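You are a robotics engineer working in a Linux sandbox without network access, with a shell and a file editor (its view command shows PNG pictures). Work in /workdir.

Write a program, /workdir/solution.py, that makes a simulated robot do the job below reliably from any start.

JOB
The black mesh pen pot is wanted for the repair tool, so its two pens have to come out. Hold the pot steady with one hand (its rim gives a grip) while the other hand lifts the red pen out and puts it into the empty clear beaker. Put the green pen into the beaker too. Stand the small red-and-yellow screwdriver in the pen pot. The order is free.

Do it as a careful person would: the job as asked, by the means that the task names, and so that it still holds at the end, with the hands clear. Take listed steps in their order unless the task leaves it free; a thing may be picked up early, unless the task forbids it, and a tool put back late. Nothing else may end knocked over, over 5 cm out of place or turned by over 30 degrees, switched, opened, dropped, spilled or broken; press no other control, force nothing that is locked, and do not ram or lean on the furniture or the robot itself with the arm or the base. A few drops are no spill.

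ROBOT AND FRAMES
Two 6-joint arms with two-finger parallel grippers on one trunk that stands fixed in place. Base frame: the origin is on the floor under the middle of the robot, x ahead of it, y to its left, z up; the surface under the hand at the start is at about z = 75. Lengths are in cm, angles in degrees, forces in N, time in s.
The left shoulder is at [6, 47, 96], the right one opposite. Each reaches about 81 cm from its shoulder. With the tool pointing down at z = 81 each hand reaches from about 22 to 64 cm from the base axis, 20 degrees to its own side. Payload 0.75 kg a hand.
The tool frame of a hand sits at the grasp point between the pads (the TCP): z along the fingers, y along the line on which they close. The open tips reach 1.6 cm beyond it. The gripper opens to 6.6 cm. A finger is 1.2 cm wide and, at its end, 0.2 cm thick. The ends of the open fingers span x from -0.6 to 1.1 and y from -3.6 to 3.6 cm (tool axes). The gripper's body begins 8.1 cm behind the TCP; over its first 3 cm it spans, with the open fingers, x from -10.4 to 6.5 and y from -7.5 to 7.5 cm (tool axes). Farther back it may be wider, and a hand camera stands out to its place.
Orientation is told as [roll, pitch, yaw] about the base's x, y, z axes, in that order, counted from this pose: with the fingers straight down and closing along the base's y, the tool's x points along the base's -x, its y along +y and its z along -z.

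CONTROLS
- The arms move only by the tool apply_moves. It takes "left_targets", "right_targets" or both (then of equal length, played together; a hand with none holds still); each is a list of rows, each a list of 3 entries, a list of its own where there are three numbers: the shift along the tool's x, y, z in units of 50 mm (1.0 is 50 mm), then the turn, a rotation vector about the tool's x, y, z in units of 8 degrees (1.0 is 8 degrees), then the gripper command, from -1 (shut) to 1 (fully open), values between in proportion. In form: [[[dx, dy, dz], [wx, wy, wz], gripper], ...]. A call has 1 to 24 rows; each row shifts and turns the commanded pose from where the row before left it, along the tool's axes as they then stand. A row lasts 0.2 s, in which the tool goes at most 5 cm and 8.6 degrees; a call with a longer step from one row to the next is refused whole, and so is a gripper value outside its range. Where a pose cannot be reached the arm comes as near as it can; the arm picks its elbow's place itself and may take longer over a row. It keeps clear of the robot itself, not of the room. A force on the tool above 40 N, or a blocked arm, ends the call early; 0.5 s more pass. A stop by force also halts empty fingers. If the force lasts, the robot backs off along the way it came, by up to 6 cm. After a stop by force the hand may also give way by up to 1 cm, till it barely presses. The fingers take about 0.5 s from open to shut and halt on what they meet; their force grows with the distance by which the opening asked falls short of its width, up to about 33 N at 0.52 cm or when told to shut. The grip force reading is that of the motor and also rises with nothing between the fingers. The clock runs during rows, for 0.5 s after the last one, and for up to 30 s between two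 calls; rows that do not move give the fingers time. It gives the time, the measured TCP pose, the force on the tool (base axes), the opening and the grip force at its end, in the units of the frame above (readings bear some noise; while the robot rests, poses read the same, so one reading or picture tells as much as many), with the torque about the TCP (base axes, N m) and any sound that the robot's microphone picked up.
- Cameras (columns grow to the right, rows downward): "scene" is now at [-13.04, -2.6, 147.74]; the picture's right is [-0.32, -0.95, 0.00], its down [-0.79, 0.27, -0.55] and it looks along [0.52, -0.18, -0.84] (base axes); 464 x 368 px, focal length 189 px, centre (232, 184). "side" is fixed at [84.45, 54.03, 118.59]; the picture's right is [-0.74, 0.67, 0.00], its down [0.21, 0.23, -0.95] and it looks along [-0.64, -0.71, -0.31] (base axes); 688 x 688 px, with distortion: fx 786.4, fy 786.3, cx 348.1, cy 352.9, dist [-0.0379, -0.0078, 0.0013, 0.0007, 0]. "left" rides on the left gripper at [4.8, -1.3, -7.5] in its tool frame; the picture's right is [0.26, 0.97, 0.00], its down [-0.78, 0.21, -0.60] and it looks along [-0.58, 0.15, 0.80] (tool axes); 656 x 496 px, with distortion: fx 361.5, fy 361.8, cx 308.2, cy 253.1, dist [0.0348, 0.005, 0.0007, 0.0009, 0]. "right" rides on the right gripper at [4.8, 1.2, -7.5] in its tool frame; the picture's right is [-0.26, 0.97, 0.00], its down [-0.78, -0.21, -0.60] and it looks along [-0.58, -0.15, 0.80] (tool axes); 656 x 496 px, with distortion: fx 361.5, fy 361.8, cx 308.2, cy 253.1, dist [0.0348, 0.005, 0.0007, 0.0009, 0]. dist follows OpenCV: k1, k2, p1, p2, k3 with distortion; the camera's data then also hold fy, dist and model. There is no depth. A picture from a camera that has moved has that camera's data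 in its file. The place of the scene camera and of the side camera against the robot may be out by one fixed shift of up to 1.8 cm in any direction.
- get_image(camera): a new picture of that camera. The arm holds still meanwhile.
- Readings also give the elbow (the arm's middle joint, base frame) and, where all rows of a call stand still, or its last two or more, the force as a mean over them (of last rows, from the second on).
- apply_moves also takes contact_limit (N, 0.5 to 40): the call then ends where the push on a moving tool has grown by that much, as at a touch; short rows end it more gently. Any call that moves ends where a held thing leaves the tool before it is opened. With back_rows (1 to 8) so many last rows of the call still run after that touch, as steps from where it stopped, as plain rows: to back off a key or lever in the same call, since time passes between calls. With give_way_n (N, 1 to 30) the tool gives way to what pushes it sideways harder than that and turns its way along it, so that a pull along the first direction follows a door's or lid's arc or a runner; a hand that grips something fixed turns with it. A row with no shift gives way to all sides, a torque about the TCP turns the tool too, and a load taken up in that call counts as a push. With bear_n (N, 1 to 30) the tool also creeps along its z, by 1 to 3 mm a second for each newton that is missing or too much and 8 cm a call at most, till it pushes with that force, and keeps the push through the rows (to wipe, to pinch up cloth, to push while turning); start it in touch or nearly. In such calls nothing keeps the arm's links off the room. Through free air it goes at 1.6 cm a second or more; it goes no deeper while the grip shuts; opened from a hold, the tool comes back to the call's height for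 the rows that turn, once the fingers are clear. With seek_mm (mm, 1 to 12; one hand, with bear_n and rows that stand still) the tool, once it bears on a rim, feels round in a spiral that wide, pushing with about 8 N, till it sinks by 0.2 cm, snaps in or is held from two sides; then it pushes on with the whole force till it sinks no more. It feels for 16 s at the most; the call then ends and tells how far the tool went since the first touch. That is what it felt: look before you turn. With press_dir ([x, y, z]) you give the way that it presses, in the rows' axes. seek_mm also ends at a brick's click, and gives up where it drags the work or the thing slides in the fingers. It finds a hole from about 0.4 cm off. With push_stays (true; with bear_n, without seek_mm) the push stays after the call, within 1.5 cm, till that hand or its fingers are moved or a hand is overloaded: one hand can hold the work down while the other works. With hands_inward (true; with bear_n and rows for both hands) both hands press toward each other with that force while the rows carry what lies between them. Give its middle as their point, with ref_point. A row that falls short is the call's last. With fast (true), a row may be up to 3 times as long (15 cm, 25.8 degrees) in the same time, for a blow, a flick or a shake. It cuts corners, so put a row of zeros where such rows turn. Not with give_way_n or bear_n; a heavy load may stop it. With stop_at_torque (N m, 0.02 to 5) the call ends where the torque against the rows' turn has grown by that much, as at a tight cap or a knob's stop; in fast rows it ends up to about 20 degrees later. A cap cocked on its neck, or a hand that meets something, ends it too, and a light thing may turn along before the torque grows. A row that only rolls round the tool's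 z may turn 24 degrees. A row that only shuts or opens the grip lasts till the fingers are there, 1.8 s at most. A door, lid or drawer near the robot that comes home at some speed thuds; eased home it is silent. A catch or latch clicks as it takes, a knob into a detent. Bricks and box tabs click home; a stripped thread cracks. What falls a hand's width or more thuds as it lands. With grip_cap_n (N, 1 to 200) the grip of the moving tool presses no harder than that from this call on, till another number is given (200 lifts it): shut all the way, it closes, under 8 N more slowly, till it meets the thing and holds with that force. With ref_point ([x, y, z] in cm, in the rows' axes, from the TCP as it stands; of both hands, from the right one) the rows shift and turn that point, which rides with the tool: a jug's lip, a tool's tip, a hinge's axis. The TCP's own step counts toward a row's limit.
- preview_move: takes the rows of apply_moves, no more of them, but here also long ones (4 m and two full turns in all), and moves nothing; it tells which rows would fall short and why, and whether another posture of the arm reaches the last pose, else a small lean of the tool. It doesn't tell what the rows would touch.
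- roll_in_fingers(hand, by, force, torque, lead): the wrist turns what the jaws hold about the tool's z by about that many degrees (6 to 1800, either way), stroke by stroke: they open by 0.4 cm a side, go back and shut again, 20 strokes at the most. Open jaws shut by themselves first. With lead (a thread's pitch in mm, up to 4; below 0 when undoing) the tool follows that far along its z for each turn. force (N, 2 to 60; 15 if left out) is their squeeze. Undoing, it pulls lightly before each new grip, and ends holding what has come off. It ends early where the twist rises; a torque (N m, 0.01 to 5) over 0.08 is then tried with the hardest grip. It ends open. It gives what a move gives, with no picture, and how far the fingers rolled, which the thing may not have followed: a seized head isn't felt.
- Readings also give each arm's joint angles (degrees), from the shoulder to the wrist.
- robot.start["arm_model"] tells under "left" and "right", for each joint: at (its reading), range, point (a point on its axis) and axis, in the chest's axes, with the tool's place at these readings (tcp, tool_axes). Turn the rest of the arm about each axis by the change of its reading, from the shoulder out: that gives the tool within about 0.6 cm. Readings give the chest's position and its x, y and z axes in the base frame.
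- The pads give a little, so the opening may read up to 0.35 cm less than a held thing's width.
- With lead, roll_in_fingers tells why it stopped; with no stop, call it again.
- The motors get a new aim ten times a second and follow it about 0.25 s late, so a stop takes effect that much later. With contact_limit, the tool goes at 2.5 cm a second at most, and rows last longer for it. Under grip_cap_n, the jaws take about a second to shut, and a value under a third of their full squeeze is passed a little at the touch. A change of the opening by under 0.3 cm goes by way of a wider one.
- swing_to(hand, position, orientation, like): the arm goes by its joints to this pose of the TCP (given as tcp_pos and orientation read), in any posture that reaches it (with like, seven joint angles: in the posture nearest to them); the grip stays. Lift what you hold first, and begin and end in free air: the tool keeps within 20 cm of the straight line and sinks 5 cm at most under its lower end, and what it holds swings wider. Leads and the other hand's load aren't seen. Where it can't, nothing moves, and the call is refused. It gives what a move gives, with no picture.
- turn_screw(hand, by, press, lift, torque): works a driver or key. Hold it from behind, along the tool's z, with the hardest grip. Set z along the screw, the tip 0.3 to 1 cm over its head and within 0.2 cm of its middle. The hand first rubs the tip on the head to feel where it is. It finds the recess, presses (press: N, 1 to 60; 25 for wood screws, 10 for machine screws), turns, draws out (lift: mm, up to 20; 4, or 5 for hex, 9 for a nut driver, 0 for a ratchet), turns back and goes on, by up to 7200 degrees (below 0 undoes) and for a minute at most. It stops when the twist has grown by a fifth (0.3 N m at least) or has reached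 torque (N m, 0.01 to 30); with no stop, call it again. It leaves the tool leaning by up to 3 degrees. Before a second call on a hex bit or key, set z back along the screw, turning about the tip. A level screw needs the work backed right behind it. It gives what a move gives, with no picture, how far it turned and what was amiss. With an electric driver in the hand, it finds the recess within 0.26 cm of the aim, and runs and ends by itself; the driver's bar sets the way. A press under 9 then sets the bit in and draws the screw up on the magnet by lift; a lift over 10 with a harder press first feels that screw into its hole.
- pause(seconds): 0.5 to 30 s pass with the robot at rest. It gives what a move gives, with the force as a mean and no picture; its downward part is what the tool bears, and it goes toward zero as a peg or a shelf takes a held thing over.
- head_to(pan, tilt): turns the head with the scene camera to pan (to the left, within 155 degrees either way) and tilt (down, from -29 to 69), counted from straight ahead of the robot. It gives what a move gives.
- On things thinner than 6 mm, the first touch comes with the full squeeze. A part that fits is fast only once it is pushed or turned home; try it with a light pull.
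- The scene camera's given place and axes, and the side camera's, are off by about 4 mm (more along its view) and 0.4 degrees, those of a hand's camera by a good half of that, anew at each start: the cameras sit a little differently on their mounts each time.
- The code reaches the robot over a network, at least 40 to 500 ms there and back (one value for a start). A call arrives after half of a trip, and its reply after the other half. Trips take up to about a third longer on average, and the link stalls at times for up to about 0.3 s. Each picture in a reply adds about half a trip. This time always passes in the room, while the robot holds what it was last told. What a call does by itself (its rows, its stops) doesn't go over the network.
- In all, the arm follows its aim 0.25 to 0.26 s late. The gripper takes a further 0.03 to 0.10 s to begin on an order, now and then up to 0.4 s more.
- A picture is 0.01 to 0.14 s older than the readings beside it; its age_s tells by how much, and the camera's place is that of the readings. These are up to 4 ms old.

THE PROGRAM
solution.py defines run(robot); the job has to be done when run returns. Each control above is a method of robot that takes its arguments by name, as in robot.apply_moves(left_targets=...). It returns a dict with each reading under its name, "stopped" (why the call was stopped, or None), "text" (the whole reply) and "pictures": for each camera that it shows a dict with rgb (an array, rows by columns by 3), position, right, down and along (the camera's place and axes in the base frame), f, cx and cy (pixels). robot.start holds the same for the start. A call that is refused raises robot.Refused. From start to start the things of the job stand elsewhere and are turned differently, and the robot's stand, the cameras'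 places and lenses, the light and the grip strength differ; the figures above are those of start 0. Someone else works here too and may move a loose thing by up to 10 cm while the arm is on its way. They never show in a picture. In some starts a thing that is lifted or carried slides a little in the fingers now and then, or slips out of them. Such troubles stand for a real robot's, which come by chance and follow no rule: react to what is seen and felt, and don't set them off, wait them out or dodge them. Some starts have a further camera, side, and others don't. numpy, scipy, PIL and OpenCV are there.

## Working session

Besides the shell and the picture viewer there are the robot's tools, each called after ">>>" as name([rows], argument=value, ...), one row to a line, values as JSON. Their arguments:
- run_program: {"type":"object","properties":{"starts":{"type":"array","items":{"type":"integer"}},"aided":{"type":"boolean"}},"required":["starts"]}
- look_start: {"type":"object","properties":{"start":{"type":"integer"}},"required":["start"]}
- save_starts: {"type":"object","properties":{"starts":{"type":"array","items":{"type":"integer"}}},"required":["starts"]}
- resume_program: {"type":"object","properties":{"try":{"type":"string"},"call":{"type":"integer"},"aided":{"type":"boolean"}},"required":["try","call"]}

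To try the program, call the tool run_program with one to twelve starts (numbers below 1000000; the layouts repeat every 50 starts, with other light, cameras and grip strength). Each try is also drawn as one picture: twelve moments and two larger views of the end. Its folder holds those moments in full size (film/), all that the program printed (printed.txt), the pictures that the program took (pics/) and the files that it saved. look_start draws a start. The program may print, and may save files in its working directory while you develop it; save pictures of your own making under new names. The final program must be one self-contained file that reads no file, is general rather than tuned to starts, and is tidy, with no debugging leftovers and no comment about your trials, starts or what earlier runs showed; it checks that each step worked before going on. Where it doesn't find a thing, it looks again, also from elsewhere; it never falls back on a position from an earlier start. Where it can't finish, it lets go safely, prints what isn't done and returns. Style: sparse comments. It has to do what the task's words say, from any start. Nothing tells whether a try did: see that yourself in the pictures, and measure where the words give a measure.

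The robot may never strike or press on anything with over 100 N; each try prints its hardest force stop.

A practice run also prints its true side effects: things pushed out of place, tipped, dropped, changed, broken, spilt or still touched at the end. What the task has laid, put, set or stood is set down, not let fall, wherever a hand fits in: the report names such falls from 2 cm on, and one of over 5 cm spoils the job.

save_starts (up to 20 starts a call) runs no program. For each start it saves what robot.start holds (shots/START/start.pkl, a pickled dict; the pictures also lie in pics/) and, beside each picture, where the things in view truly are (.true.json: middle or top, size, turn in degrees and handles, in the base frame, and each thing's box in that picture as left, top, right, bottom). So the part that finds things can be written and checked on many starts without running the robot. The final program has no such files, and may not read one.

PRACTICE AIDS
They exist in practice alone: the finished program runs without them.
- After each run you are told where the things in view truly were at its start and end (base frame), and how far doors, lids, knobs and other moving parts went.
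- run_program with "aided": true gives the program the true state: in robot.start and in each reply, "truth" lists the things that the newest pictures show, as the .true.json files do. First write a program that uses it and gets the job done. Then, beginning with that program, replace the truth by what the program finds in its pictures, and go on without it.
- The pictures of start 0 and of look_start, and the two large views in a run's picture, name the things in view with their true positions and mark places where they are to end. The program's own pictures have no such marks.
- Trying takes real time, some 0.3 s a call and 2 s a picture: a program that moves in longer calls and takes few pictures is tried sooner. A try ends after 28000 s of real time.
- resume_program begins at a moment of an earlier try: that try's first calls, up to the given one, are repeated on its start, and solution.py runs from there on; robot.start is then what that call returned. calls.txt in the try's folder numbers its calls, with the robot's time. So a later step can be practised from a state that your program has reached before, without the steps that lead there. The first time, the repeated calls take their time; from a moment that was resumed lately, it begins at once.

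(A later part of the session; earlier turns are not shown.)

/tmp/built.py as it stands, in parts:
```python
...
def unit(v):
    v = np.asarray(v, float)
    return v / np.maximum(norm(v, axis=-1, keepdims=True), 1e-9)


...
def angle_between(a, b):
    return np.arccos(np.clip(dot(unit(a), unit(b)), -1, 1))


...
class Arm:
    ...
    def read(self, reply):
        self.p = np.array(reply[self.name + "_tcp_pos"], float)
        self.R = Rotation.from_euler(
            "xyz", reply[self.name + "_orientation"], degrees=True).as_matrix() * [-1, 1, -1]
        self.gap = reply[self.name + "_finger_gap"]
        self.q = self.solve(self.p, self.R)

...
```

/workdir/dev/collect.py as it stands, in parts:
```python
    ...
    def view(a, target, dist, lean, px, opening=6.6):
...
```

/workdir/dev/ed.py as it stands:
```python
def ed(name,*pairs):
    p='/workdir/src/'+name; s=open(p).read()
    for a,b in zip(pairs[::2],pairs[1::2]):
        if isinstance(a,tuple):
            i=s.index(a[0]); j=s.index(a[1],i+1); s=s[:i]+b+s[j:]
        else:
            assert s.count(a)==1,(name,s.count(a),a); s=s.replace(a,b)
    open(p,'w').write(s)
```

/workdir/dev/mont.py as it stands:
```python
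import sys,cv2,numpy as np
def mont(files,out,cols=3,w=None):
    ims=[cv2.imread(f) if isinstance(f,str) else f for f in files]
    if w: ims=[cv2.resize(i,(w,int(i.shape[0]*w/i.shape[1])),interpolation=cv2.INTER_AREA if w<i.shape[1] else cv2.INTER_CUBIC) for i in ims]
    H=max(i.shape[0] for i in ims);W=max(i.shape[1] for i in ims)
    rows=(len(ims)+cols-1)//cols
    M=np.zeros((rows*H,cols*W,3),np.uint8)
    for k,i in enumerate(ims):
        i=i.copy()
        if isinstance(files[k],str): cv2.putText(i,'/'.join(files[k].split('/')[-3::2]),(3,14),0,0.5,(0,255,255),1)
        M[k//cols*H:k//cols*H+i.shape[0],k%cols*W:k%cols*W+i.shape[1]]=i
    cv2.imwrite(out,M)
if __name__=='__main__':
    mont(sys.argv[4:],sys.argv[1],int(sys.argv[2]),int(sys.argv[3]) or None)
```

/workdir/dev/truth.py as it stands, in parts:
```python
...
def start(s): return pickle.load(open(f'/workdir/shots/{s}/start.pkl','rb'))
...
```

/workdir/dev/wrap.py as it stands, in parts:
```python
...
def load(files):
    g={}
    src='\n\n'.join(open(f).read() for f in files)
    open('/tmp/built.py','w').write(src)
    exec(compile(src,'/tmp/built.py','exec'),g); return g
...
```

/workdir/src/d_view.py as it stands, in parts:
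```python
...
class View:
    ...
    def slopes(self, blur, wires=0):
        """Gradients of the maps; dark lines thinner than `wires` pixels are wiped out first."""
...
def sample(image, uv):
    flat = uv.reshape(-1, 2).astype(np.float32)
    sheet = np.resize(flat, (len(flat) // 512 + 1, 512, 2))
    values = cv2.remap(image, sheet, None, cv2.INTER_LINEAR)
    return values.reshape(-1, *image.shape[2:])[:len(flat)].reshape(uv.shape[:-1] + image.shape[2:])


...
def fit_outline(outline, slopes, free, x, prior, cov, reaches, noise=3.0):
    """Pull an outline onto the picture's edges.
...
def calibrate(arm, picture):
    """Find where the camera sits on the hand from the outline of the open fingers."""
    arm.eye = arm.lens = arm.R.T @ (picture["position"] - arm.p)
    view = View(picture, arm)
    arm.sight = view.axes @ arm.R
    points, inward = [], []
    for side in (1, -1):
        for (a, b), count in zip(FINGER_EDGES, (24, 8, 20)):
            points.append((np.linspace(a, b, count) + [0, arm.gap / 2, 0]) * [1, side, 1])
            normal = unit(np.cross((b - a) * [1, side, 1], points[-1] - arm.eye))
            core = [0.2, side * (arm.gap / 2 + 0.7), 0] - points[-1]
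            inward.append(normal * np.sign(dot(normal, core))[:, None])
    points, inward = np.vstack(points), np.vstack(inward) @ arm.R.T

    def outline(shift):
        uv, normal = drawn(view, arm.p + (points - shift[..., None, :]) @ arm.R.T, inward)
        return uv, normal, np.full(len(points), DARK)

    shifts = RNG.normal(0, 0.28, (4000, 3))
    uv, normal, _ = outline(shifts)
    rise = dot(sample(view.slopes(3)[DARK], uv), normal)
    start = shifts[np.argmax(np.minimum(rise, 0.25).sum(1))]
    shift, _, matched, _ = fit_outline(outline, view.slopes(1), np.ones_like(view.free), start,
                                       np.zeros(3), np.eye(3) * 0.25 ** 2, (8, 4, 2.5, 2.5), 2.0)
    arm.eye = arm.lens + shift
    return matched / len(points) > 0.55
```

View /workdir/dev/m1.png

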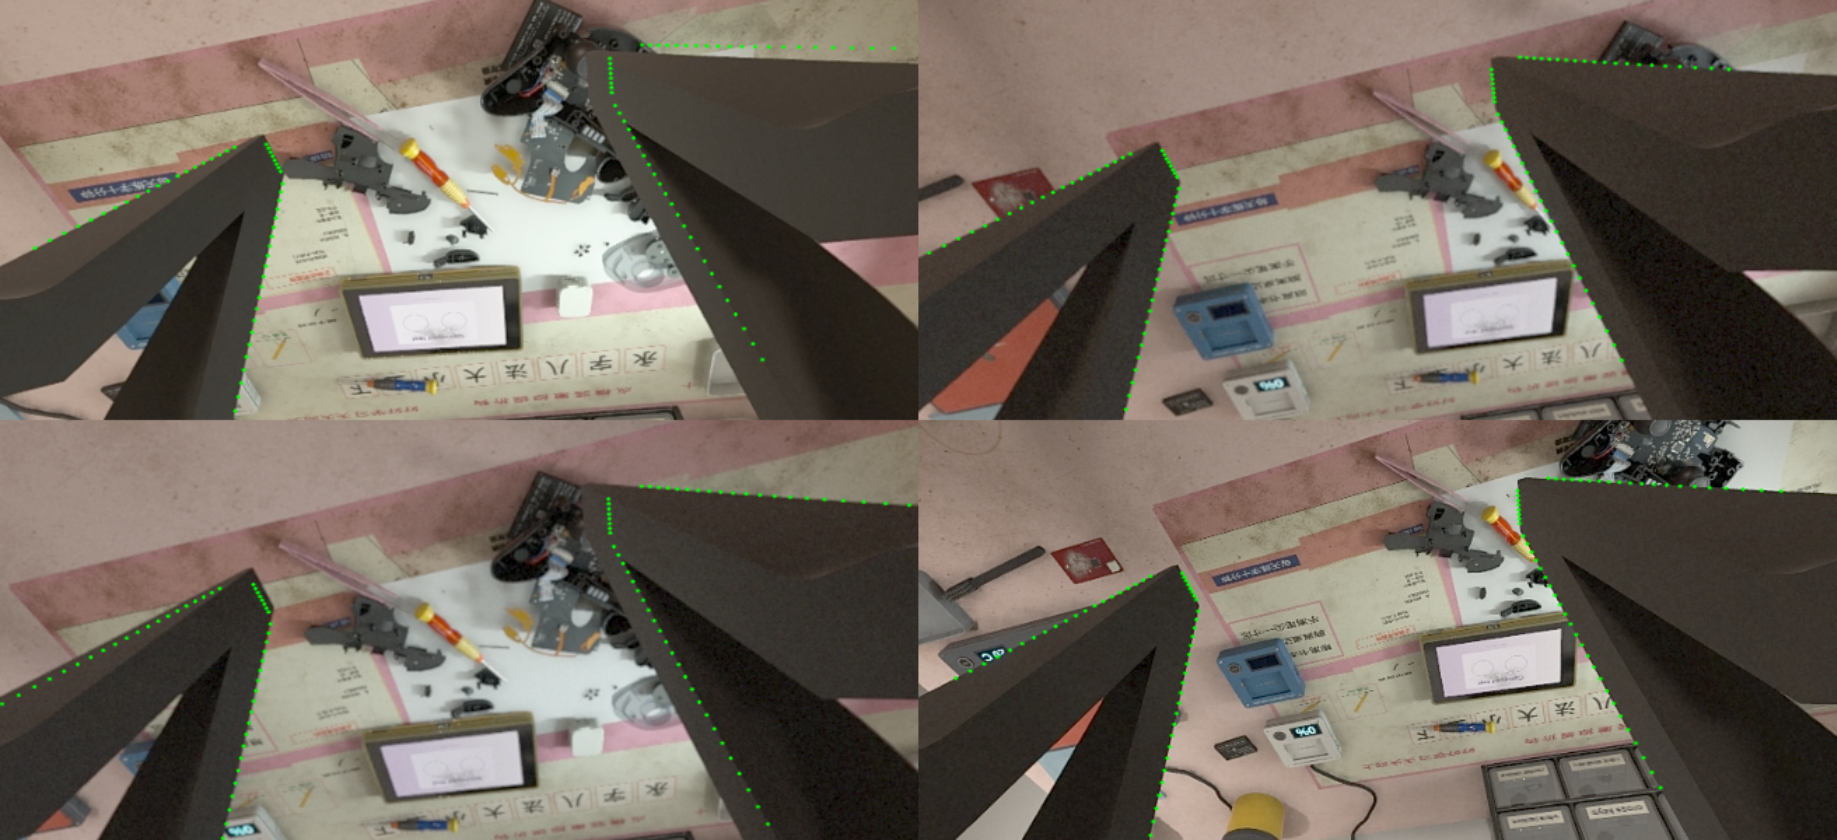

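```bash
cd /workdir/dev; cat > /tmp/e.py <<'E'
import sys; sys.path.insert(0,'/workdir/dev')
from ed import ed
ed('d_view.py',
('    shifts = RNG.normal(0, 0.28','    arm.eye = arm.lens + shift'),
'''    def silhouette(shift, width):
        uv, normal, _ = outline(shift)
        return np.mean(sample(light, uv - width * normal) - sample(light, uv + width * normal), axis=-1)

    light = np.clip(cv2.GaussianBlur(view.rgb.max(-1), (0, 0), 1.2) / 25 - 1.3, 0, 1)
    shift = np.zeros(3)
    for spread, width in ((0.3, 9), (0.12, 5), (0.04, 3)):
        shifts = shift + RNG.normal(0, spread, (2500, 3))
        shift = shifts[np.argmax(silhouette(shifts, width) + silhouette(shifts, width / 2))]
    shift = fit_outline(outline, view.slopes(1), np.ones_like(view.free), shift,
                        np.zeros(3), np.eye(3) * 0.25 ** 2, (4, 2.5, 2.5), 2.0)[0]
''',
'    return matched / len(points) > 0.55','    return silhouette(shift, 3)')
E
python /tmp/e.py; cat > tcal.py <<'E'
from rp import *
S=[(r[-11:],pickle.load(open(r+'/log.pkl','rb'))[0]) for r in sorted(glob.glob('/workdir/runs/%s_start*'%sys.argv[1]))] if sys.argv[1:] else [(f.split('/')[-2],pickle.load(open(f,'rb'))) for f in sorted(glob.glob('/workdir/shots/*/start.pkl'))]
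out=[]
for n,st in S:
    rb=types.SimpleNamespace(start=st)
    for h in('left','right'):
        a=Arm(rb,h); ok=calibrate(a,st['pictures'][h]); e=a.eye-a.lens; ok2=calibrate(a,st['pictures'][h]); out.append((round(float(ok),2),n,h,e,round(norm(a.eye-a.lens-e),2)))
out.sort(key=lambda o:o[0])
for o in out[:10]+out[-2:]: print(*o)
print(len(out),np.std([o[3] for o in out],0),np.mean([o[3] for o in out],0),np.abs([o[3] for o in out]).max(0),max(o[4] for o in out))
print([o for o in out if o[1] in('13','38')])
E
python tcal.py
```

```text
0.66 2 left [0.14 0.07 0.42] 0.0
0.68 29 left [-0.05 -0.07 -0.13] 0.0
0.69 22 left [-0.04  0.11 -0.17] 0.0
0.7 32 left [-0.25  0.2  -0.44] 0.0
0.71 13 right [ 0.09  0.18 -0.38] 0.0
0.71 38 left [-0.3   0.11  0.16] 0.0
0.72 11 left [-0.45 -0.13  0.62] 0.0
0.72 14 left [ 0.19 -0.09  0.15] 0.0
0.74 19 left [-0.3  -0.25  0.24] 0.0
0.75 21 right [-0.09 -0.2   0.04] 0.0
0.97 2 right [ 0.19  0.12 -0.07] 0.0
0.98 8 left [0.07 0.06 0.26] 0.0
80 [0.2  0.17 0.22] [-0.02  0.03  0.03] [0.61 0.46 0.62] 0.0
[(0.71, '13', 'right', array([ 0.09,  0.18, -0.38]), np.float64(0.0)), (0.71, '38', 'left', array([-0.3 ,  0.11,  0.16]), np.float64(0.0)), (0.76, '38', 'right', array([0.17, 0.23, 0.03]), np.float64(0.0)), (0.79, '13', 'left', array([ 0.12,  0.16, -0.22]), np.float64(0.0))]
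```

```bash
cd /workdir; sed -n '/^213 /,/^222 PRINT/p' runs/021_start23/trace.txt | cut -c1-120; sed -n '/^21 close/,/^33 /p' runs/021_start22/trace.txt | cut -c1-120;  sed -n '/^121 /,/^126 /p' runs/021_start22/trace.txt | cut -c1-120; sed -n '/^100 /,/^105 /p' runs/021_start7/trace.txt | cut -c1-420; ls runs/021_start23/ovl | tr '\n' ' '; ls runs/021_start13/ovl | tr '\n' ' '
```

```text
21 close_in right cost 12.6  
23     pen pot  q [0.88] [34.42 -2.71 74.71] d [ 0.06 -0.03 -0.26] tilt [ 2.6  2.6 -1.5]
24       glide right [30.13 -1.67 88.14] err [ 0.33 -0.04  0.11] F [1.2, 1.7, 5.1] gap 2.8
25     pen pot  q [0.86] [34.42 -2.69 74.64] d [ 0.01  0.03 -0.21] tilt [ 2.3  2.7 -1.1]
26       glide right [30.14 -1.64 88.07] err [-0.07 -0.2  -0.18] F [0.1, -3.5, 4.8] gap 2.8
27       glide right [30.65 -1.12 86.76] err [-0.26  0.13  0.02] F [-4.8, -10.9, 6.6] gap 2.8
28       glide right [30.65 -1.12 86.76] err [ 0.09 -0.02 -0.12] F [-2.8, -2.3, -6.5] gap 2.8
29       glide right [30.98 -0.88 86.02] err [-0.06  0.1   0.12] F [-4.9, -10.0, 6.4] gap 2.8
30       glide right [31.21 -0.61 85.39] err [-0.04 -0.08 -0.12] F [-5.1, -9.6, 6.3] gap 2.8
31       glide right [31.45 -0.35 84.77] err [0.   0.15 0.15] F [-4.6, -10.9, 6.8] gap 2.8
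32       glide right [31.68 -0.08 84.14] err [0.07 0.24 0.69] F [-6.3, -10.8, 11.7] gap 2.8
32 PRINT Setback: something is in the way of the right hand.
33       glide right [30.14 -1.64 88.07] err [ 0.13 -0.37 -0.91] F [5.3, 12.2, -10.5] gap 2.8
121       glide right [30.28 -4.71 86.7 ] err [-0.1   0.02 -0.02] F [-6.9, -9.9, 3.3] gap 2.8
122       glide right [30.25 -4.33 86.03] err [0.08 0.06 0.05] F [-5.9, -8.2, 6.2] gap 2.8
123       glide right [30.31 -3.97 85.38] err [-0.07  0.06  0.13] F [-5.3, -8.9, 5.3] gap 2.8
124       glide right [30.38 -3.61 84.73] err [-0.03  0.   -0.  ] F [-7.5, -8.1, 6.7] gap 2.8
125       glide right [30.45 -3.25 84.08] err [0.17 0.16 0.57] F [-7.0, -9.1, 11.3] gap 2.8
125 PRINT Setback: something is in the way of the right hand.
126       glide right [30.2  -5.44 88.01] err [-0.3   0.06 -0.73] F [8.2, 9.3, -10.0] gap 2.8
100     beaker  q [0.76] [23.99 19.34 75.05] d [-0.12  0.2   0.07] tilt [-3.8  1.3  0.6]
100     red pen q 0.05 [24.05 20.78 75.49] [ 0.18 -0.34  0.92]
100     green pen q 0.67 [22.06 21.24 75.54] [ 0.3  -0.4   0.86]
102     beaker  q [0.63] [24.1  19.03 74.95] d [ 0.12 -0.3  -0.08] tilt [-4.  -1.3  0.2]
102     red pen q 0.08 [24.58 21.91 75.27] [ 0.15 -0.45  0.88]
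102     green pen q 0.15 [22.2  20.93 75.34] [ 0.29 -0.41  0.87]
102 release_pot
103       grip left 2.8 gap 2.78 0.0
104   [call 104 apply_moves None ['left hand out of reach, approached as far as the arm can: row 5 (row 5: the arm would meet the other arm; short by 1.0 cm and 0.0 degrees)'] ]
104 PRINT Setback: the left arm stopped: out of reach.
104 find_rod  screwdriver
110     screwdriver q 0.9 [58.07 -8.17 75.57] [-0.86 -0.51 -0.  ]
112     screwdriver q 0.89 [58.13 -8.86 75.7 ] [-0.87 -0.5  -0.01]
112 pick right screwdriver cost 4.0 s 9.6 pivot 66
112 sink_onto right cost 4.0 s 9.6 pivot 66 
115     screwdriver q 0.94 [ 57.94 -10.5   75.35] [-0.87 -0.49 -0.  ]
116       glide right [ 47.92 -16.14  81.46] err [-0.2   0.16 -0.21] F [13.1, 11.4, -6.5] gap 4.36
117     screwdriver q 0.96 [ 57.94 -10.49  75.23] [-0.87 -0.49  0.02]
118       glide right [ 47.95 -16.1   81.57] err [-0.11 -0.03 -0.  ] F [-12.7, -8.5, 1.8] gap 4.36
119     screwdriver q 0.98 [ 57.89 -10.44  75.38] [-0.87 -0.49  0.  ]
120       glide right [ 49.17 -15.23  78.07] err [ 0.05 -0.06  0.12] F [-10.7, -8.5, 5.9] gap 2.16
121     screwdriver q 0.96 [ 57.94 -10.63  75.41] [-0.87 -0.49  0.02]
122       glide right [ 49.24 -15.41  78.28] err [-0.05  0.15 -0.04] F [-13.4, -8.4, 3.8] gap 2.16
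123       heave right -0.96 [ 49.05 -15.48  77.32] gap 2.16
124       heave right -0.31 [ 48.95 -15.65  76.99] gap 2.16
125       heave right -0.1 [ 48.97 -15.64  76.93] gap 2.16
126       grip right 0 gap 1.1 33.1
127       heave right 2.2 [ 49.62 -15.15  79.13] gap 1.1
128       glide right [ 48.97 -15.64  83.93] err [-0.03 -0.07 -0.22] F [12.7, 9.8, -7.7] gap 1.1
128 stand right
129     held screwdriver cover 271 s 9.7 pv 68
131     pen pot  q [0.63] [ 29.16 -13.85  75.39] d [ 0.04 -0.04  0.14] tilt [-3.2 -0.9 -0.3]
131     held screwdriver cover 268 s 9.7 pv 69
131 close_in right cost 0.8  
133     held screwdriver cover 263 s 9.8 pv 68
133     pen pot  q [0.] [ 29.16 -13.85  75.19] d [0. 0. 0.] tilt [-2.3 -0.6 -0.2]
134       glide right [ 25.59 -13.62  98.36] err [-0.13  0.08 -0.01] F [1.0, 1.0, 4.8] gap 1.09
135       glide right [ 28.08 -14.04  89.44] err [0.02 0.16 0.06] F [-9.5, -6.6, 2.8] gap 1.09
136       glide right [ 28.08 -14.04  89.44] err [ 0.03 -0.06 -0.01] F [11.2, 9.6, -5.3] gap 1.09
137       glide right [ 28.3  -14.12  88.71] err [-0.04  0.01 -0.03] F [-12.3, -7.3, 2.5] gap 1.09
138       glide right [ 28.5  -14.14  87.99] err [ 0.07  0.08 -0.04] F [-10.1, -6.5, 2.8] gap 1.09
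139       glide right [ 28.69 -14.16  87.27] err [-0.    0.08  0.05] F [-6.0, -3.9, 4.0] gap 1.09
140       glide right [ 28.88 -14.17  86.56] err [-0.   -0.1   0.02] F [-8.3, -6.4, 3.0] gap 1.09
141       grip right 2.64 gap 2.69 0.0
142       glide right [ 31.28 -15.17  90.86] err [-0.16  0.15 -0.1 ] F [-1.4, 1.0, -8.2] gap 2.69
142 look_into right pen pot 
144     pen pot  q [0.91] [ 28.36 -14.25  75.07] d [-0.8  -0.39 -0.12] tilt [-1.1 -2.2 -0.6]
144     screwdriver q 0.73 [ 30.3  -16.83  75.51] [-0.31  0.41  0.86]
144 release_pot
144 put_back left
144 put_back right
146 PRINT Done: both pens are in the beaker and the screwdriver stands in the pen pot.
003.jpg 006.jpg 008.jpg 011.jpg 013.jpg 015.jpg 019.jpg 021.jpg 023.jpg 033.jpg 040.jpg 042.jpg 044.jpg 054.jpg 061.jpg 063.jpg 065.jpg 074.jpg 076.jpg 078.jpg 080.jpg 082.jpg 084.jpg 086.jpg 088.jpg 090.jpg 092.jpg 094.jpg 098.jpg 107.jpg 109.jpg 111.jpg 115.jpg 121.jpg 129.jpg 131.jpg 133.jpg 143.jpg 145.jpg 149.jpg 158.jpg 159.jpg 161.jpg 163.jpg 175.jpg 177.jpg 179.jpg 181.jpg 183.jpg 185.jpg 189.jpg 198.jpg 201.jpg 203.jpg 215.jpg 217.jpg 220.jpg 227.jpg 229.jpg 231.jpg 233.jpg 235.jpg 237.jpg 245.jpg 247.jpg 249.jpg 260.jpg 003.jpg 005.jpg 007.jpg 009.jpg 011.jpg 014.jpg 016.jpg 018.jpg 029.jpg 032.jpg 034.jpg 038.jpg 048.jpg 050.jpg 052.jpg 056.jpg 066.jpg 068.jpg 070.jpg 073.jpg 081.jpg 101.jpg 103.jpg 107.jpg 117.jpg 119.jpg 121.jpg 123.jpg 127.jpg 134.jpg 136.jpg 138.jpg 140.jpg 142.jpg 145.jpg 154.jpg 156.jpg 160.jpg 170.jpg 171.jpg 174.jpg 176.jpg 187.jpg 189.jpg 191.jpg 193.jpg 197.jpg 200.jpg 209.jpg 211.jpg 213.jpg 224.jpg 226.jpg 228.jpg 232.jpg 234.jpg 236.jpg 239.jpg 241.jpg 244.jpg 246.jpg 248.jpg 250.jpg 258.jpg 260.jpg 262.jpg 271.jpg 273.jpg 275.jpg 283.jpg 285.jpg 287.jpg 295.jpg 297.jpg 299.jpg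 307.jpg 309.jpg 311.jpg 320.jpg 322.jpg 324.jpg 333.jpg 335.jpg 337.jpg 345.jpg 347.jpg 349.jpg 358.jpg 360.jpg 362.jpg 
```

```bash
cd /workdir/runs; python ../dev/mont.py ../dev/m1.png 3 600 021_start23/ovl/{076,098,215,217,220}.jpg 021_start7/ovl/{098,100,102,131}.jpg
```

```text
(no output)
```

View /workdir/dev/m1.png

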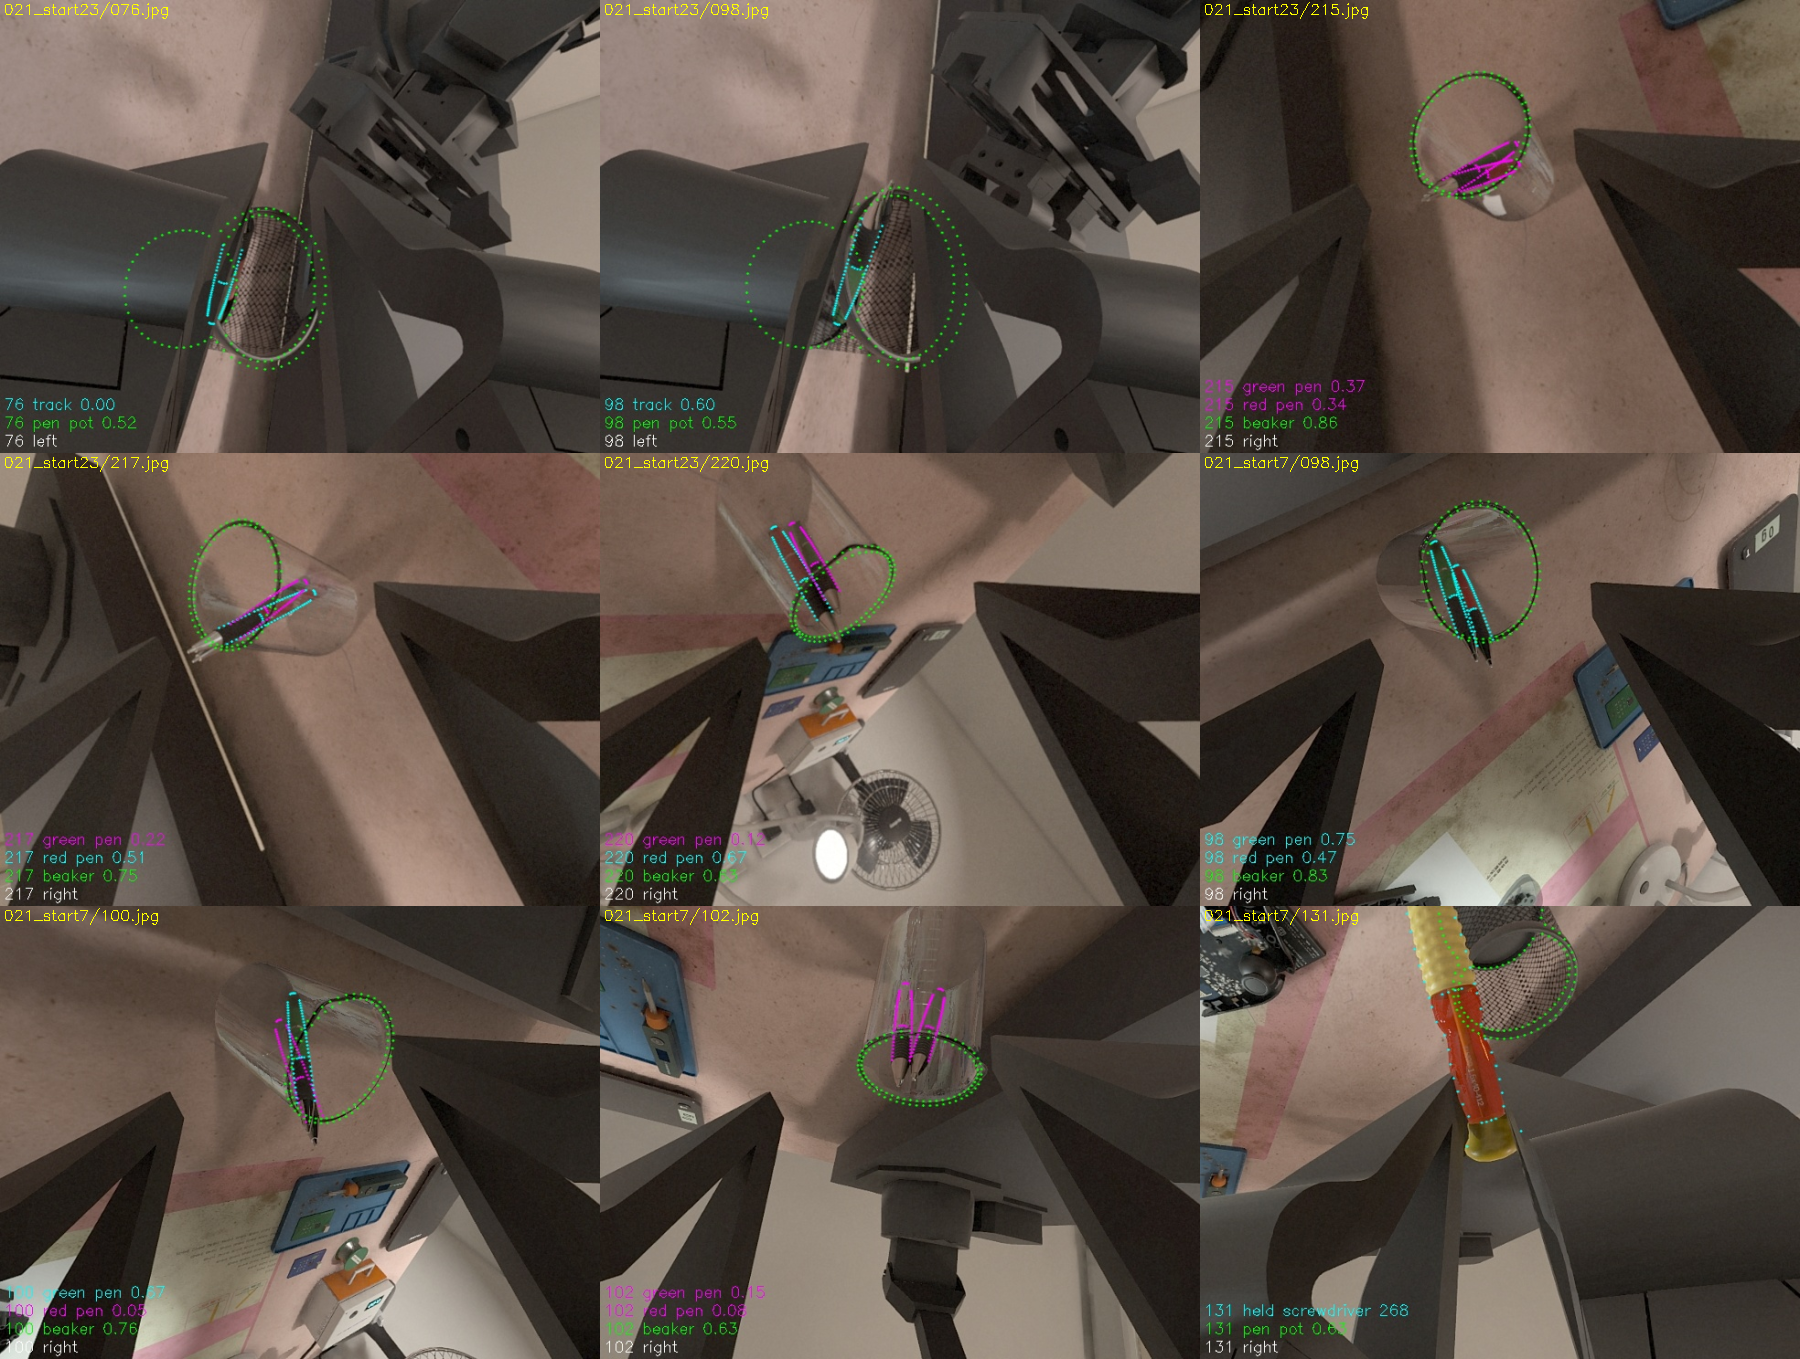

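```bash
cd /workdir; sed -n '/^49 /,/^65 /p;/^83 /,/^98 /p' runs/021_start7/trace.txt | cut -c1-120; cat > dev/moved.py <<'E'
import pickle,sys,numpy as np
for run in sys.argv[1:]:
    st,log=pickle.load(open('/workdir/runs/'+run+'/log.pkl','rb')); last={}
    for i,(n,k,o) in enumerate([('s',0,st)]+log):
        for t in o.get('truth') or []:
            if t['name'] in('pen pot','lab beaker') and 'centre' in t:
                c=np.r_[t['centre'][:2],t['yaw']]; l=last.setdefault(t['name'],c)
                if np.linalg.norm((c-l)*[1,1,.1])>.35: print(run,i,t['name'],np.round(c-l,1)); last[t['name']]=c
E
python dev/moved.py 021_start{7,22,23,28,38}
```

```text
49     held green pen cover 91 s 12.0 pv 16
51     beaker  q [0.8] [23.46 17.84 75.01] d [-0.32  0.25  0.39] tilt [-3.6 -0.3 -0.7]
51     held green pen cover 91 s 12.1 pv 11
51 close_in right cost 1.7  
53     held green pen cover 85 s 12.1 pv 11
53     beaker  q [0.69] [23.41 17.85 75.03] d [-0.05  0.    0.02] tilt [-3.2 -0.8 -0.3]
54       glide right [26.06 12.46 99.61] err [-0.27 -0.03 -0.14] F [11.3, 25.3, 2.8] gap 0.76
55       glide right [24.92 14.12 91.04] err [ 0.39 -0.12 -0.04] F [0.6, -1.0, 4.4] gap 0.76
56       glide right [24.92 14.12 91.04] err [-0.1  -0.14 -0.17] F [9.0, 19.6, -3.0] gap 0.76
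57       glide right [24.75 14.16 90.18] err [-0.02 -0.08 -0.04] F [-4.6, -13.3, 2.6] gap 0.76
58       glide right [24.68 14.34 89.49] err [-0.06 -0.06 -0.2 ] F [-8.0, -19.8, 0.8] gap 0.76
59       glide right [24.61 14.51 88.81] err [0.08 0.17 0.31] F [-1.3, -4.0, 4.0] gap 0.76
60       glide right [24.54 14.69 88.12] err [0.02 0.11 0.18] F [1.9, 2.8, 6.4] gap 0.76
61       grip right 1.9 gap 1.86 0.1
62       glide right [24.97 13.09 93.01] err [-0.19 -0.02 -0.16] F [8.1, 17.7, -2.9] gap 1.86
62 look_into right beaker 
64     beaker  q [0.88] [23.57 17.91 75.1 ] d [0.15 0.06 0.09] tilt [-3.3  0.7  0.1]
64     green pen q 0.67 [21.62 19.56 75.6 ] [ 0.29 -0.39  0.87]
64 look_into right pen pot 
66     pen pot  q [0.91] [ 28.84 -13.38  75.6 ] d [-0.47  0.23  0.26] tilt [-3.5 -0.3  0.4]
66     red pen q 0.66 [ 27.01 -11.22  75.99] [ 0.28 -0.45  0.85]
66 pick right red pen cost 4.8 s 12.1 pivot 15
66 close_in right cost 4.8 s 12.1 pivot 15  
68     pen pot  q [0.86] [ 29.07 -13.62  75.46] d [ 0.23 -0.23  0.16] tilt [-1.4  0.2  0.5]
68     track 1 red pen q 0.73 tool shift [ 0.06 -0.16  0.14]
68     track 1 red pen q 0.8 tool shift [-0.   -0.01  0.  ]
69       glide right [ 30.72 -19.14  91.79] err [-0.14  0.2   0.11] F [-0.2, 1.7, 6.2] gap 1.64
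70     pen pot  q [0.86] [ 29.17 -13.64  75.39] d [ 0.1  -0.03  0.16] tilt [-1.3  0.1  0.4]
70     track 1 red pen q 0.81 tool shift [ 0.01 -0.05 -0.01]
70     track 1 red pen q 0.8 tool shift [-0.01  0.   -0.  ]
71       glide right [ 30.8  -19.21  91.72] err [ 0.01 -0.06 -0.08] F [-0.8, 1.2, 4.1] gap 1.64
72       glide right [ 30.85 -18.5   89.85] err [ 0.15 -0.18  0.01] F [2.2, -0.4, 6.9] gap 1.64
73       glide right [ 30.85 -18.5   89.85] err [ 0.03 -0.03 -0.08] F [-8.3, -8.2, 1.1] gap 1.64
74     pen pot  q [0.85] [ 29.12 -13.82  75.49] d [-0.06 -0.18  0.3 ] tilt [-1.4  0.7  0.4]
74     track 1 red pen q 0.75 tool shift [-0.01  0.04 -0.01]
74     track 1 red pen q 0.77 tool shift [-0.01  0.01  0.  ]
75       glide right [ 30.84 -18.63  89.97] err [-0.01  0.09  0.04] F [1.1, 2.6, -8.4] gap 1.64
76       glide right [ 30.85 -18.3   89.3 ] err [ 0.06 -0.02  0.1 ] F [1.4, 1.1, 7.0] gap 1.64
77       glide right [ 30.87 -18.05  88.59] err [-0.07 -0.09 -0.17] F [2.9, 0.2, 5.9] gap 1.64
78       glide right [ 30.89 -17.81  87.88] err [-0.03  0.02  0.07] F [-0.3, -2.2, 5.2] gap 1.64
79       glide right [ 30.91 -17.56  87.17] err [0.02 0.08 0.03] F [0.9, -2.2, 5.9] gap 1.64
80       grip right 0 gap 0.74 32.7
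81       glide right [ 31.48 -18.13  90.77] err [-0.11 -0.06  0.02] F [-0.5, 1.5, -10.6] gap 0.74
82       glide right [ 32.76 -19.65  99.11] err [ 0.01 -0.03 -0.17] F [0.8, 2.2, -9.2] gap 0.74
82 stand right
83     held red pen cover 106 s 11.3 pv 24
83     held red pen cover 106 s 11.3 pv 24
85     beaker  q [0.77] [23.39 17.94 75.16] d [-0.17  0.03  0.11] tilt [-3.  -0.1  0.4]
85     beaker  q [0.77] [23.39 17.94 75.16] d [-0.17  0.03  0.11] tilt [-3.  -0.1  0.4]
85     held red pen cover 93 s 11.2 pv 24
85     held red pen cover 93 s 11.2 pv 24
85 close_in right cost 3.4  
85 close_in right cost 3.4  
87     held red pen cover 83 s 11.2 pv 24
87     held red pen cover 83 s 11.2 pv 24
87     beaker  q [0.34] [23.31 17.9  75.03] d [-0.08 -0.04 -0.05] tilt [-2.  -0.2  0.2]
87     beaker  q [0.34] [23.31 17.9  75.03] d [-0.08 -0.04 -0.05] tilt [-2.  -0.2  0.2]
88       glide right [25.83 14.77 99.55] err [-0.31  0.23  0.05] F [11.4, 28.7, 3.4] gap 0.68
88       glide right [25.83 14.77 99.55] err [-0.31  0.23  0.05] F [11.4, 28.7, 3.4] gap 0.68
89       glide right [25.75 16.43 91.01] err [ 0.45 -0.12  0.02] F [1.4, 4.5, 6.8] gap 0.66
89       glide right [25.75 16.43 91.01] err [ 0.45 -0.12  0.02] F [1.4, 4.5, 6.8] gap 0.66
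90       glide right [25.75 16.43 91.01] err [ 0.02 -0.1  -0.27] F [-2.0, -3.6, 2.9] gap 0.66
90       glide right [25.75 16.43 91.01] err [ 0.02 -0.1  -0.27] F [-2.0, -3.6, 2.9] gap 0.66
91       glide right [25.76 16.5  90.07] err [-0.11  0.18  0.14] F [-1.9, -5.6, 3.3] gap 0.64
91       glide right [25.76 16.5  90.07] err [-0.11  0.18  0.14] F [-1.9, -5.6, 3.3] gap 0.64
92       glide right [25.74 16.67 89.4 ] err [-0.13 -0.12  0.12] F [1.4, 4.2, 5.3] gap 0.64
92       glide right [25.74 16.67 89.4 ] err [-0.13 -0.12  0.12] F [1.4, 4.2, 5.3] gap 0.64
93       glide right [25.73 16.84 88.73] err [-0.    0.03 -0.14] F [-8.4, -20.4, 2.0] gap 0.64
93       glide right [25.73 16.84 88.73] err [-0.    0.03 -0.14] F [-8.4, -20.4, 2.0] gap 0.64
94       glide right [25.72 17.   88.06] err [0.09 0.04 0.51] F [-6.8, -18.9, 4.3] gap 0.64
94       glide right [25.72 17.   88.06] err [0.09 0.04 0.51] F [-6.8, -18.9, 4.3] gap 0.64
95       grip right 1.9 gap 1.94 0.1
95       grip right 1.9 gap 1.94 0.1
96       glide right [25.87 15.14 93.21] err [-0.22  0.11 -0.55] F [8.5, 23.8, -2.3] gap 1.94
96       glide right [25.87 15.14 93.21] err [-0.22  0.11 -0.55] F [8.5, 23.8, -2.3] gap 1.94
96 look_into right beaker 
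96 look_into right beaker 
98     beaker  q [0.83] [24.11 19.14 74.96] d [ 0.72  1.2  -0.12] tilt [-4.1  1.4  1.2]
98     beaker  q [0.83] [24.11 19.14 74.96] d [ 0.72  1.2  -0.12] tilt [-4.1  1.4  1.2]
98     red pen q 0.47 [24.49 21.62 75.43] [ 0.17 -0.41  0.9 ]
98     green pen q 0.75 [22.25 20.85 75.43] [ 0.29 -0.39  0.87]
100     beaker  q [0.76] [23.99 19.34 75.05] d [-0.12  0.2   0.07] tilt [-3.8  1.3  0.6]
100     red pen q 0.05 [24.05 20.78 75.49] [ 0.18 -0.34  0.92]
100     green pen q 0.67 [22.06 21.24 75.54] [ 0.3  -0.4   0.86]
102     beaker  q [0.63] [24.1  19.03 74.95] d [ 0.12 -0.3  -0.08] tilt [-4.  -1.3  0.2]
102     red pen q 0.08 [24.58 21.91 75.27] [ 0.15 -0.45  0.88]
102     green pen q 0.15 [22.2  20.93 75.34] [ 0.29 -0.41  0.87]
102 release_pot
103       grip left 2.8 gap 2.78 0.0
104   [call 104 apply_moves None ['left hand out of reach, approached as far as the arm can: row 5 (row 5: the arm would
104 PRINT Setback: the left arm stopped: out of reach.
104 find_rod  screwdriver
110     screwdriver q 0.9 [58.07 -8.17 75.57] [-0.86 -0.51 -0.  ]
112     screwdriver q 0.89 [58.13 -8.86 75.7 ] [-0.87 -0.5  -0.01]
112 pick right screwdriver cost 4.0 s 9.6 pivot 66
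112 sink_onto right cost 4.0 s 9.6 pivot 66 
115     screwdriver q 0.94 [ 57.94 -10.5   75.35] [-0.87 -0.49 -0.  ]
116       glide right [ 47.92 -16.14  81.46] err [-0.2   0.16 -0.21] F [13.1, 11.4, -6.5] gap 4.36
117     screwdriver q 0.96 [ 57.94 -10.49  75.23] [-0.87 -0.49  0.02]
118       glide right [ 47.95 -16.1   81.57] err [-0.11 -0.03 -0.  ] F [-12.7, -8.5, 1.8] gap 4.36
119     screwdriver q 0.98 [ 57.89 -10.44  75.38] [-0.87 -0.49  0.  ]
120       glide right [ 49.17 -15.23  78.07] err [ 0.05 -0.06  0.12] F [-10.7, -8.5, 5.9] gap 2.16
121     screwdriver q 0.96 [ 57.94 -10.63  75.41] [-0.87 -0.49  0.02]
122       glide right [ 49.24 -15.41  78.28] err [-0.05  0.15 -0.04] F [-13.4, -8.4, 3.8] gap 2.16
123       heave right -0.96 [ 49.05 -15.48  77.32] gap 2.16
124       heave right -0.31 [ 48.95 -15.65  76.99] gap 2.16
125       heave right -0.1 [ 48.97 -15.64  76.93] gap 2.16
126       grip right 0 gap 1.1 33.1
127       heave right 2.2 [ 49.62 -15.15  79.13] gap 1.1
128       glide right [ 48.97 -15.64  83.93] err [-0.03 -0.07 -0.22] F [12.7, 9.8, -7.7] gap 1.1
128 stand right
129     held screwdriver cover 271 s 9.7 pv 68
131     pen pot  q [0.63] [ 29.16 -13.85  75.39] d [ 0.04 -0.04  0.14] tilt [-3.2 -0.9 -0.3]
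131     held screwdriver cover 268 s 9.7 pv 69
131 close_in right cost 0.8  
133     held screwdriver cover 263 s 9.8 pv 68
133     pen pot  q [0.] [ 29.16 -13.85  75.19] d [0. 0. 0.] tilt [-2.3 -0.6 -0.2]
134       glide right [ 25.59 -13.62  98.36] err [-0.13  0.08 -0.01] F [1.0, 1.0, 4.8] gap 1.09
135       glide right [ 28.08 -14.04  89.44] err [0.02 0.16 0.06] F [-9.5, -6.6, 2.8] gap 1.09
136       glide right [ 28.08 -14.04  89.44] err [ 0.03 -0.06 -0.01] F [11.2, 9.6, -5.3] gap 1.09
137       glide right [ 28.3  -14.12  88.71] err [-0.04  0.01 -0.03] F [-12.3, -7.3, 2.5] gap 1.09
138       glide right [ 28.5  -14.14  87.99] err [ 0.07  0.08 -0.04] F [-10.1, -6.5, 2.8] gap 1.09
139       glide right [ 28.69 -14.16  87.27] err [-0.    0.08  0.05] F [-6.0, -3.9, 4.0] gap 1.09
140       glide right [ 28.88 -14.17  86.56] err [-0.   -0.1   0.02] F [-8.3, -6.4, 3.0] gap 1.09
141       grip right 2.64 gap 2.69 0.0
142       glide right [ 31.28 -15.17  90.86] err [-0.16  0.15 -0.1 ] F [-1.4, 1.0, -8.2] gap 2.69
142 look_into right pen pot 
144     pen pot  q [0.91] [ 28.36 -14.25  75.07] d [-0.8  -0.39 -0.12] tilt [-1.1 -2.2 -0.6]
144     screwdriver q 0.73 [ 30.3  -16.83  75.51] [-0.31  0.41  0.86]
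144 release_pot
144 put_back left
144 put_back right
146 PRINT Done: both pens are in the beaker and the screwdriver stands in the pen pot.
021_start7 29 pen pot [ 0.3 -0.2  4. ]
021_start7 89 lab beaker [ 0.3  0.9 -2. ]
021_start7 94 lab beaker [ 0.   0.6 -1. ]
021_start22 33 pen pot [-0.1 -0.4  1. ]
021_start22 50 pen pot [0.  0.5 2. ]
021_start22 103 pen pot [ 0.2 -0.1  5. ]
021_start22 126 pen pot [-0.4 -0.2 -1. ]
021_start22 141 pen pot [0.1 0.4 2. ]
021_start23 31 pen pot [-0.3 -0.3 -2. ]
021_start23 51 pen pot [-0.3 -0.2 -1. ]
021_start23 81 pen pot [-0.3  0.2  0. ]
021_start23 141 pen pot [0.6 0.  7. ]
021_start28 93 pen pot [0.6 0.7 5. ]
021_start38 26 pen pot [ 0.2  0.5 -2. ]
021_start38 89 pen pot [0.6 0.2 9. ]
021_start38 110 pen pot [0.8 0.1 9. ]
021_start38 130 pen pot [ 0.3  0.2 -1. ]
```

```bash
cd /workdir/dev; cat > thold.py <<'E'
from rp import *
rows=[]
for run in sorted(sum([glob.glob('/workdir/runs/%s_start*'%a) for a in sys.argv[1:]],[])):
    if run[-11:] in('021_start13','021_start38'): continue
    st,log=pickle.load(open(run+'/log.pkl','rb')); rb=types.SimpleNamespace(start=st)
    pot=lambda o:[np.r_[t['centre'],t['yaw']] for t in o.get('truth') or [] if t['name']=='pen pot' and 'centre' in t]
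    for i,(n,k,o) in enumerate(log):
        if k.get('grip_cap_n')==12:
            h='left' if 'left_targets' in k else 'right'; a=Arm(rb,h); a.read(o); b,c=pot(log[i-1][2]),pot(o)
            if not(b and c): continue
            b,c=b[0],c[0]; al=unit(a.R[:,2]*[1,1,0]); rad=unit(a.R[:,1]*[1,1,0]); rad*=np.sign(rad@(a.p-b[:3]))
            rows.append((angle_between(a.R[:,2],-UP)/DEG,np.sign(a.R[2,0]),(c-b)[:3]@al,(c-b)[:3]@rad,(c-b)[2],(c[3]-b[3])*np.sign(np.cross(rad,al)[2]),a.gap))
r=np.array(sorted(rows,key=lambda r:(r[1],r[0]))); print('slant xup along radial dz turn gap'); print(r if len(r)<30 else ''); print(r.mean(0),r.std(0))
E
python thold.py 015 016 020 021
```

```text
slant xup along radial dz turn gap
[[ 44.32  -1.     0.28   0.14   0.1   -3.     0.52]
 [ 47.3   -1.     0.34  -0.12   0.2   -4.     0.46]
 [ 50.7   -1.     0.61  -0.19   0.1   -7.     0.51]
 [ 52.51  -1.     0.17   0.46   0.1   -2.     0.42]
 [ 59.21  -1.     0.3    0.27   0.1   -2.     0.53]
 [ 59.59  -1.     0.82   0.35   0.   -10.     0.57]
 [ 36.21   1.     0.07   0.21   0.    -1.     0.51]
 [ 39.94   1.    -0.05   0.09   0.     2.     0.47]
 [ 41.07   1.    -0.09   0.41   0.     2.     0.59]
 [ 41.58   1.    -0.25   0.44   0.     4.     0.65]
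 [ 41.75   1.     0.12   0.28   0.    -1.     0.54]
 [ 41.82   1.    -0.22  -0.06   0.2    6.     0.5 ]
 [ 43.44   1.    -0.14   0.4    0.     1.     0.69]
 [ 43.57   1.     0.03   0.1    0.    -0.     0.53]
 [ 43.93   1.    -0.03   0.42   0.    -0.     0.61]
 [ 45.63   1.     0.48   0.13   0.    -7.     0.49]
 [ 46.43   1.    -0.08   0.3    0.    -0.     0.59]
 [ 50.49   1.    -0.25   0.6    0.1    6.     0.74]]
[46.08  0.33  0.12  0.24  0.05 -0.89  0.55] [6.13 0.94 0.29 0.21 0.07 4.19 0.08]
```

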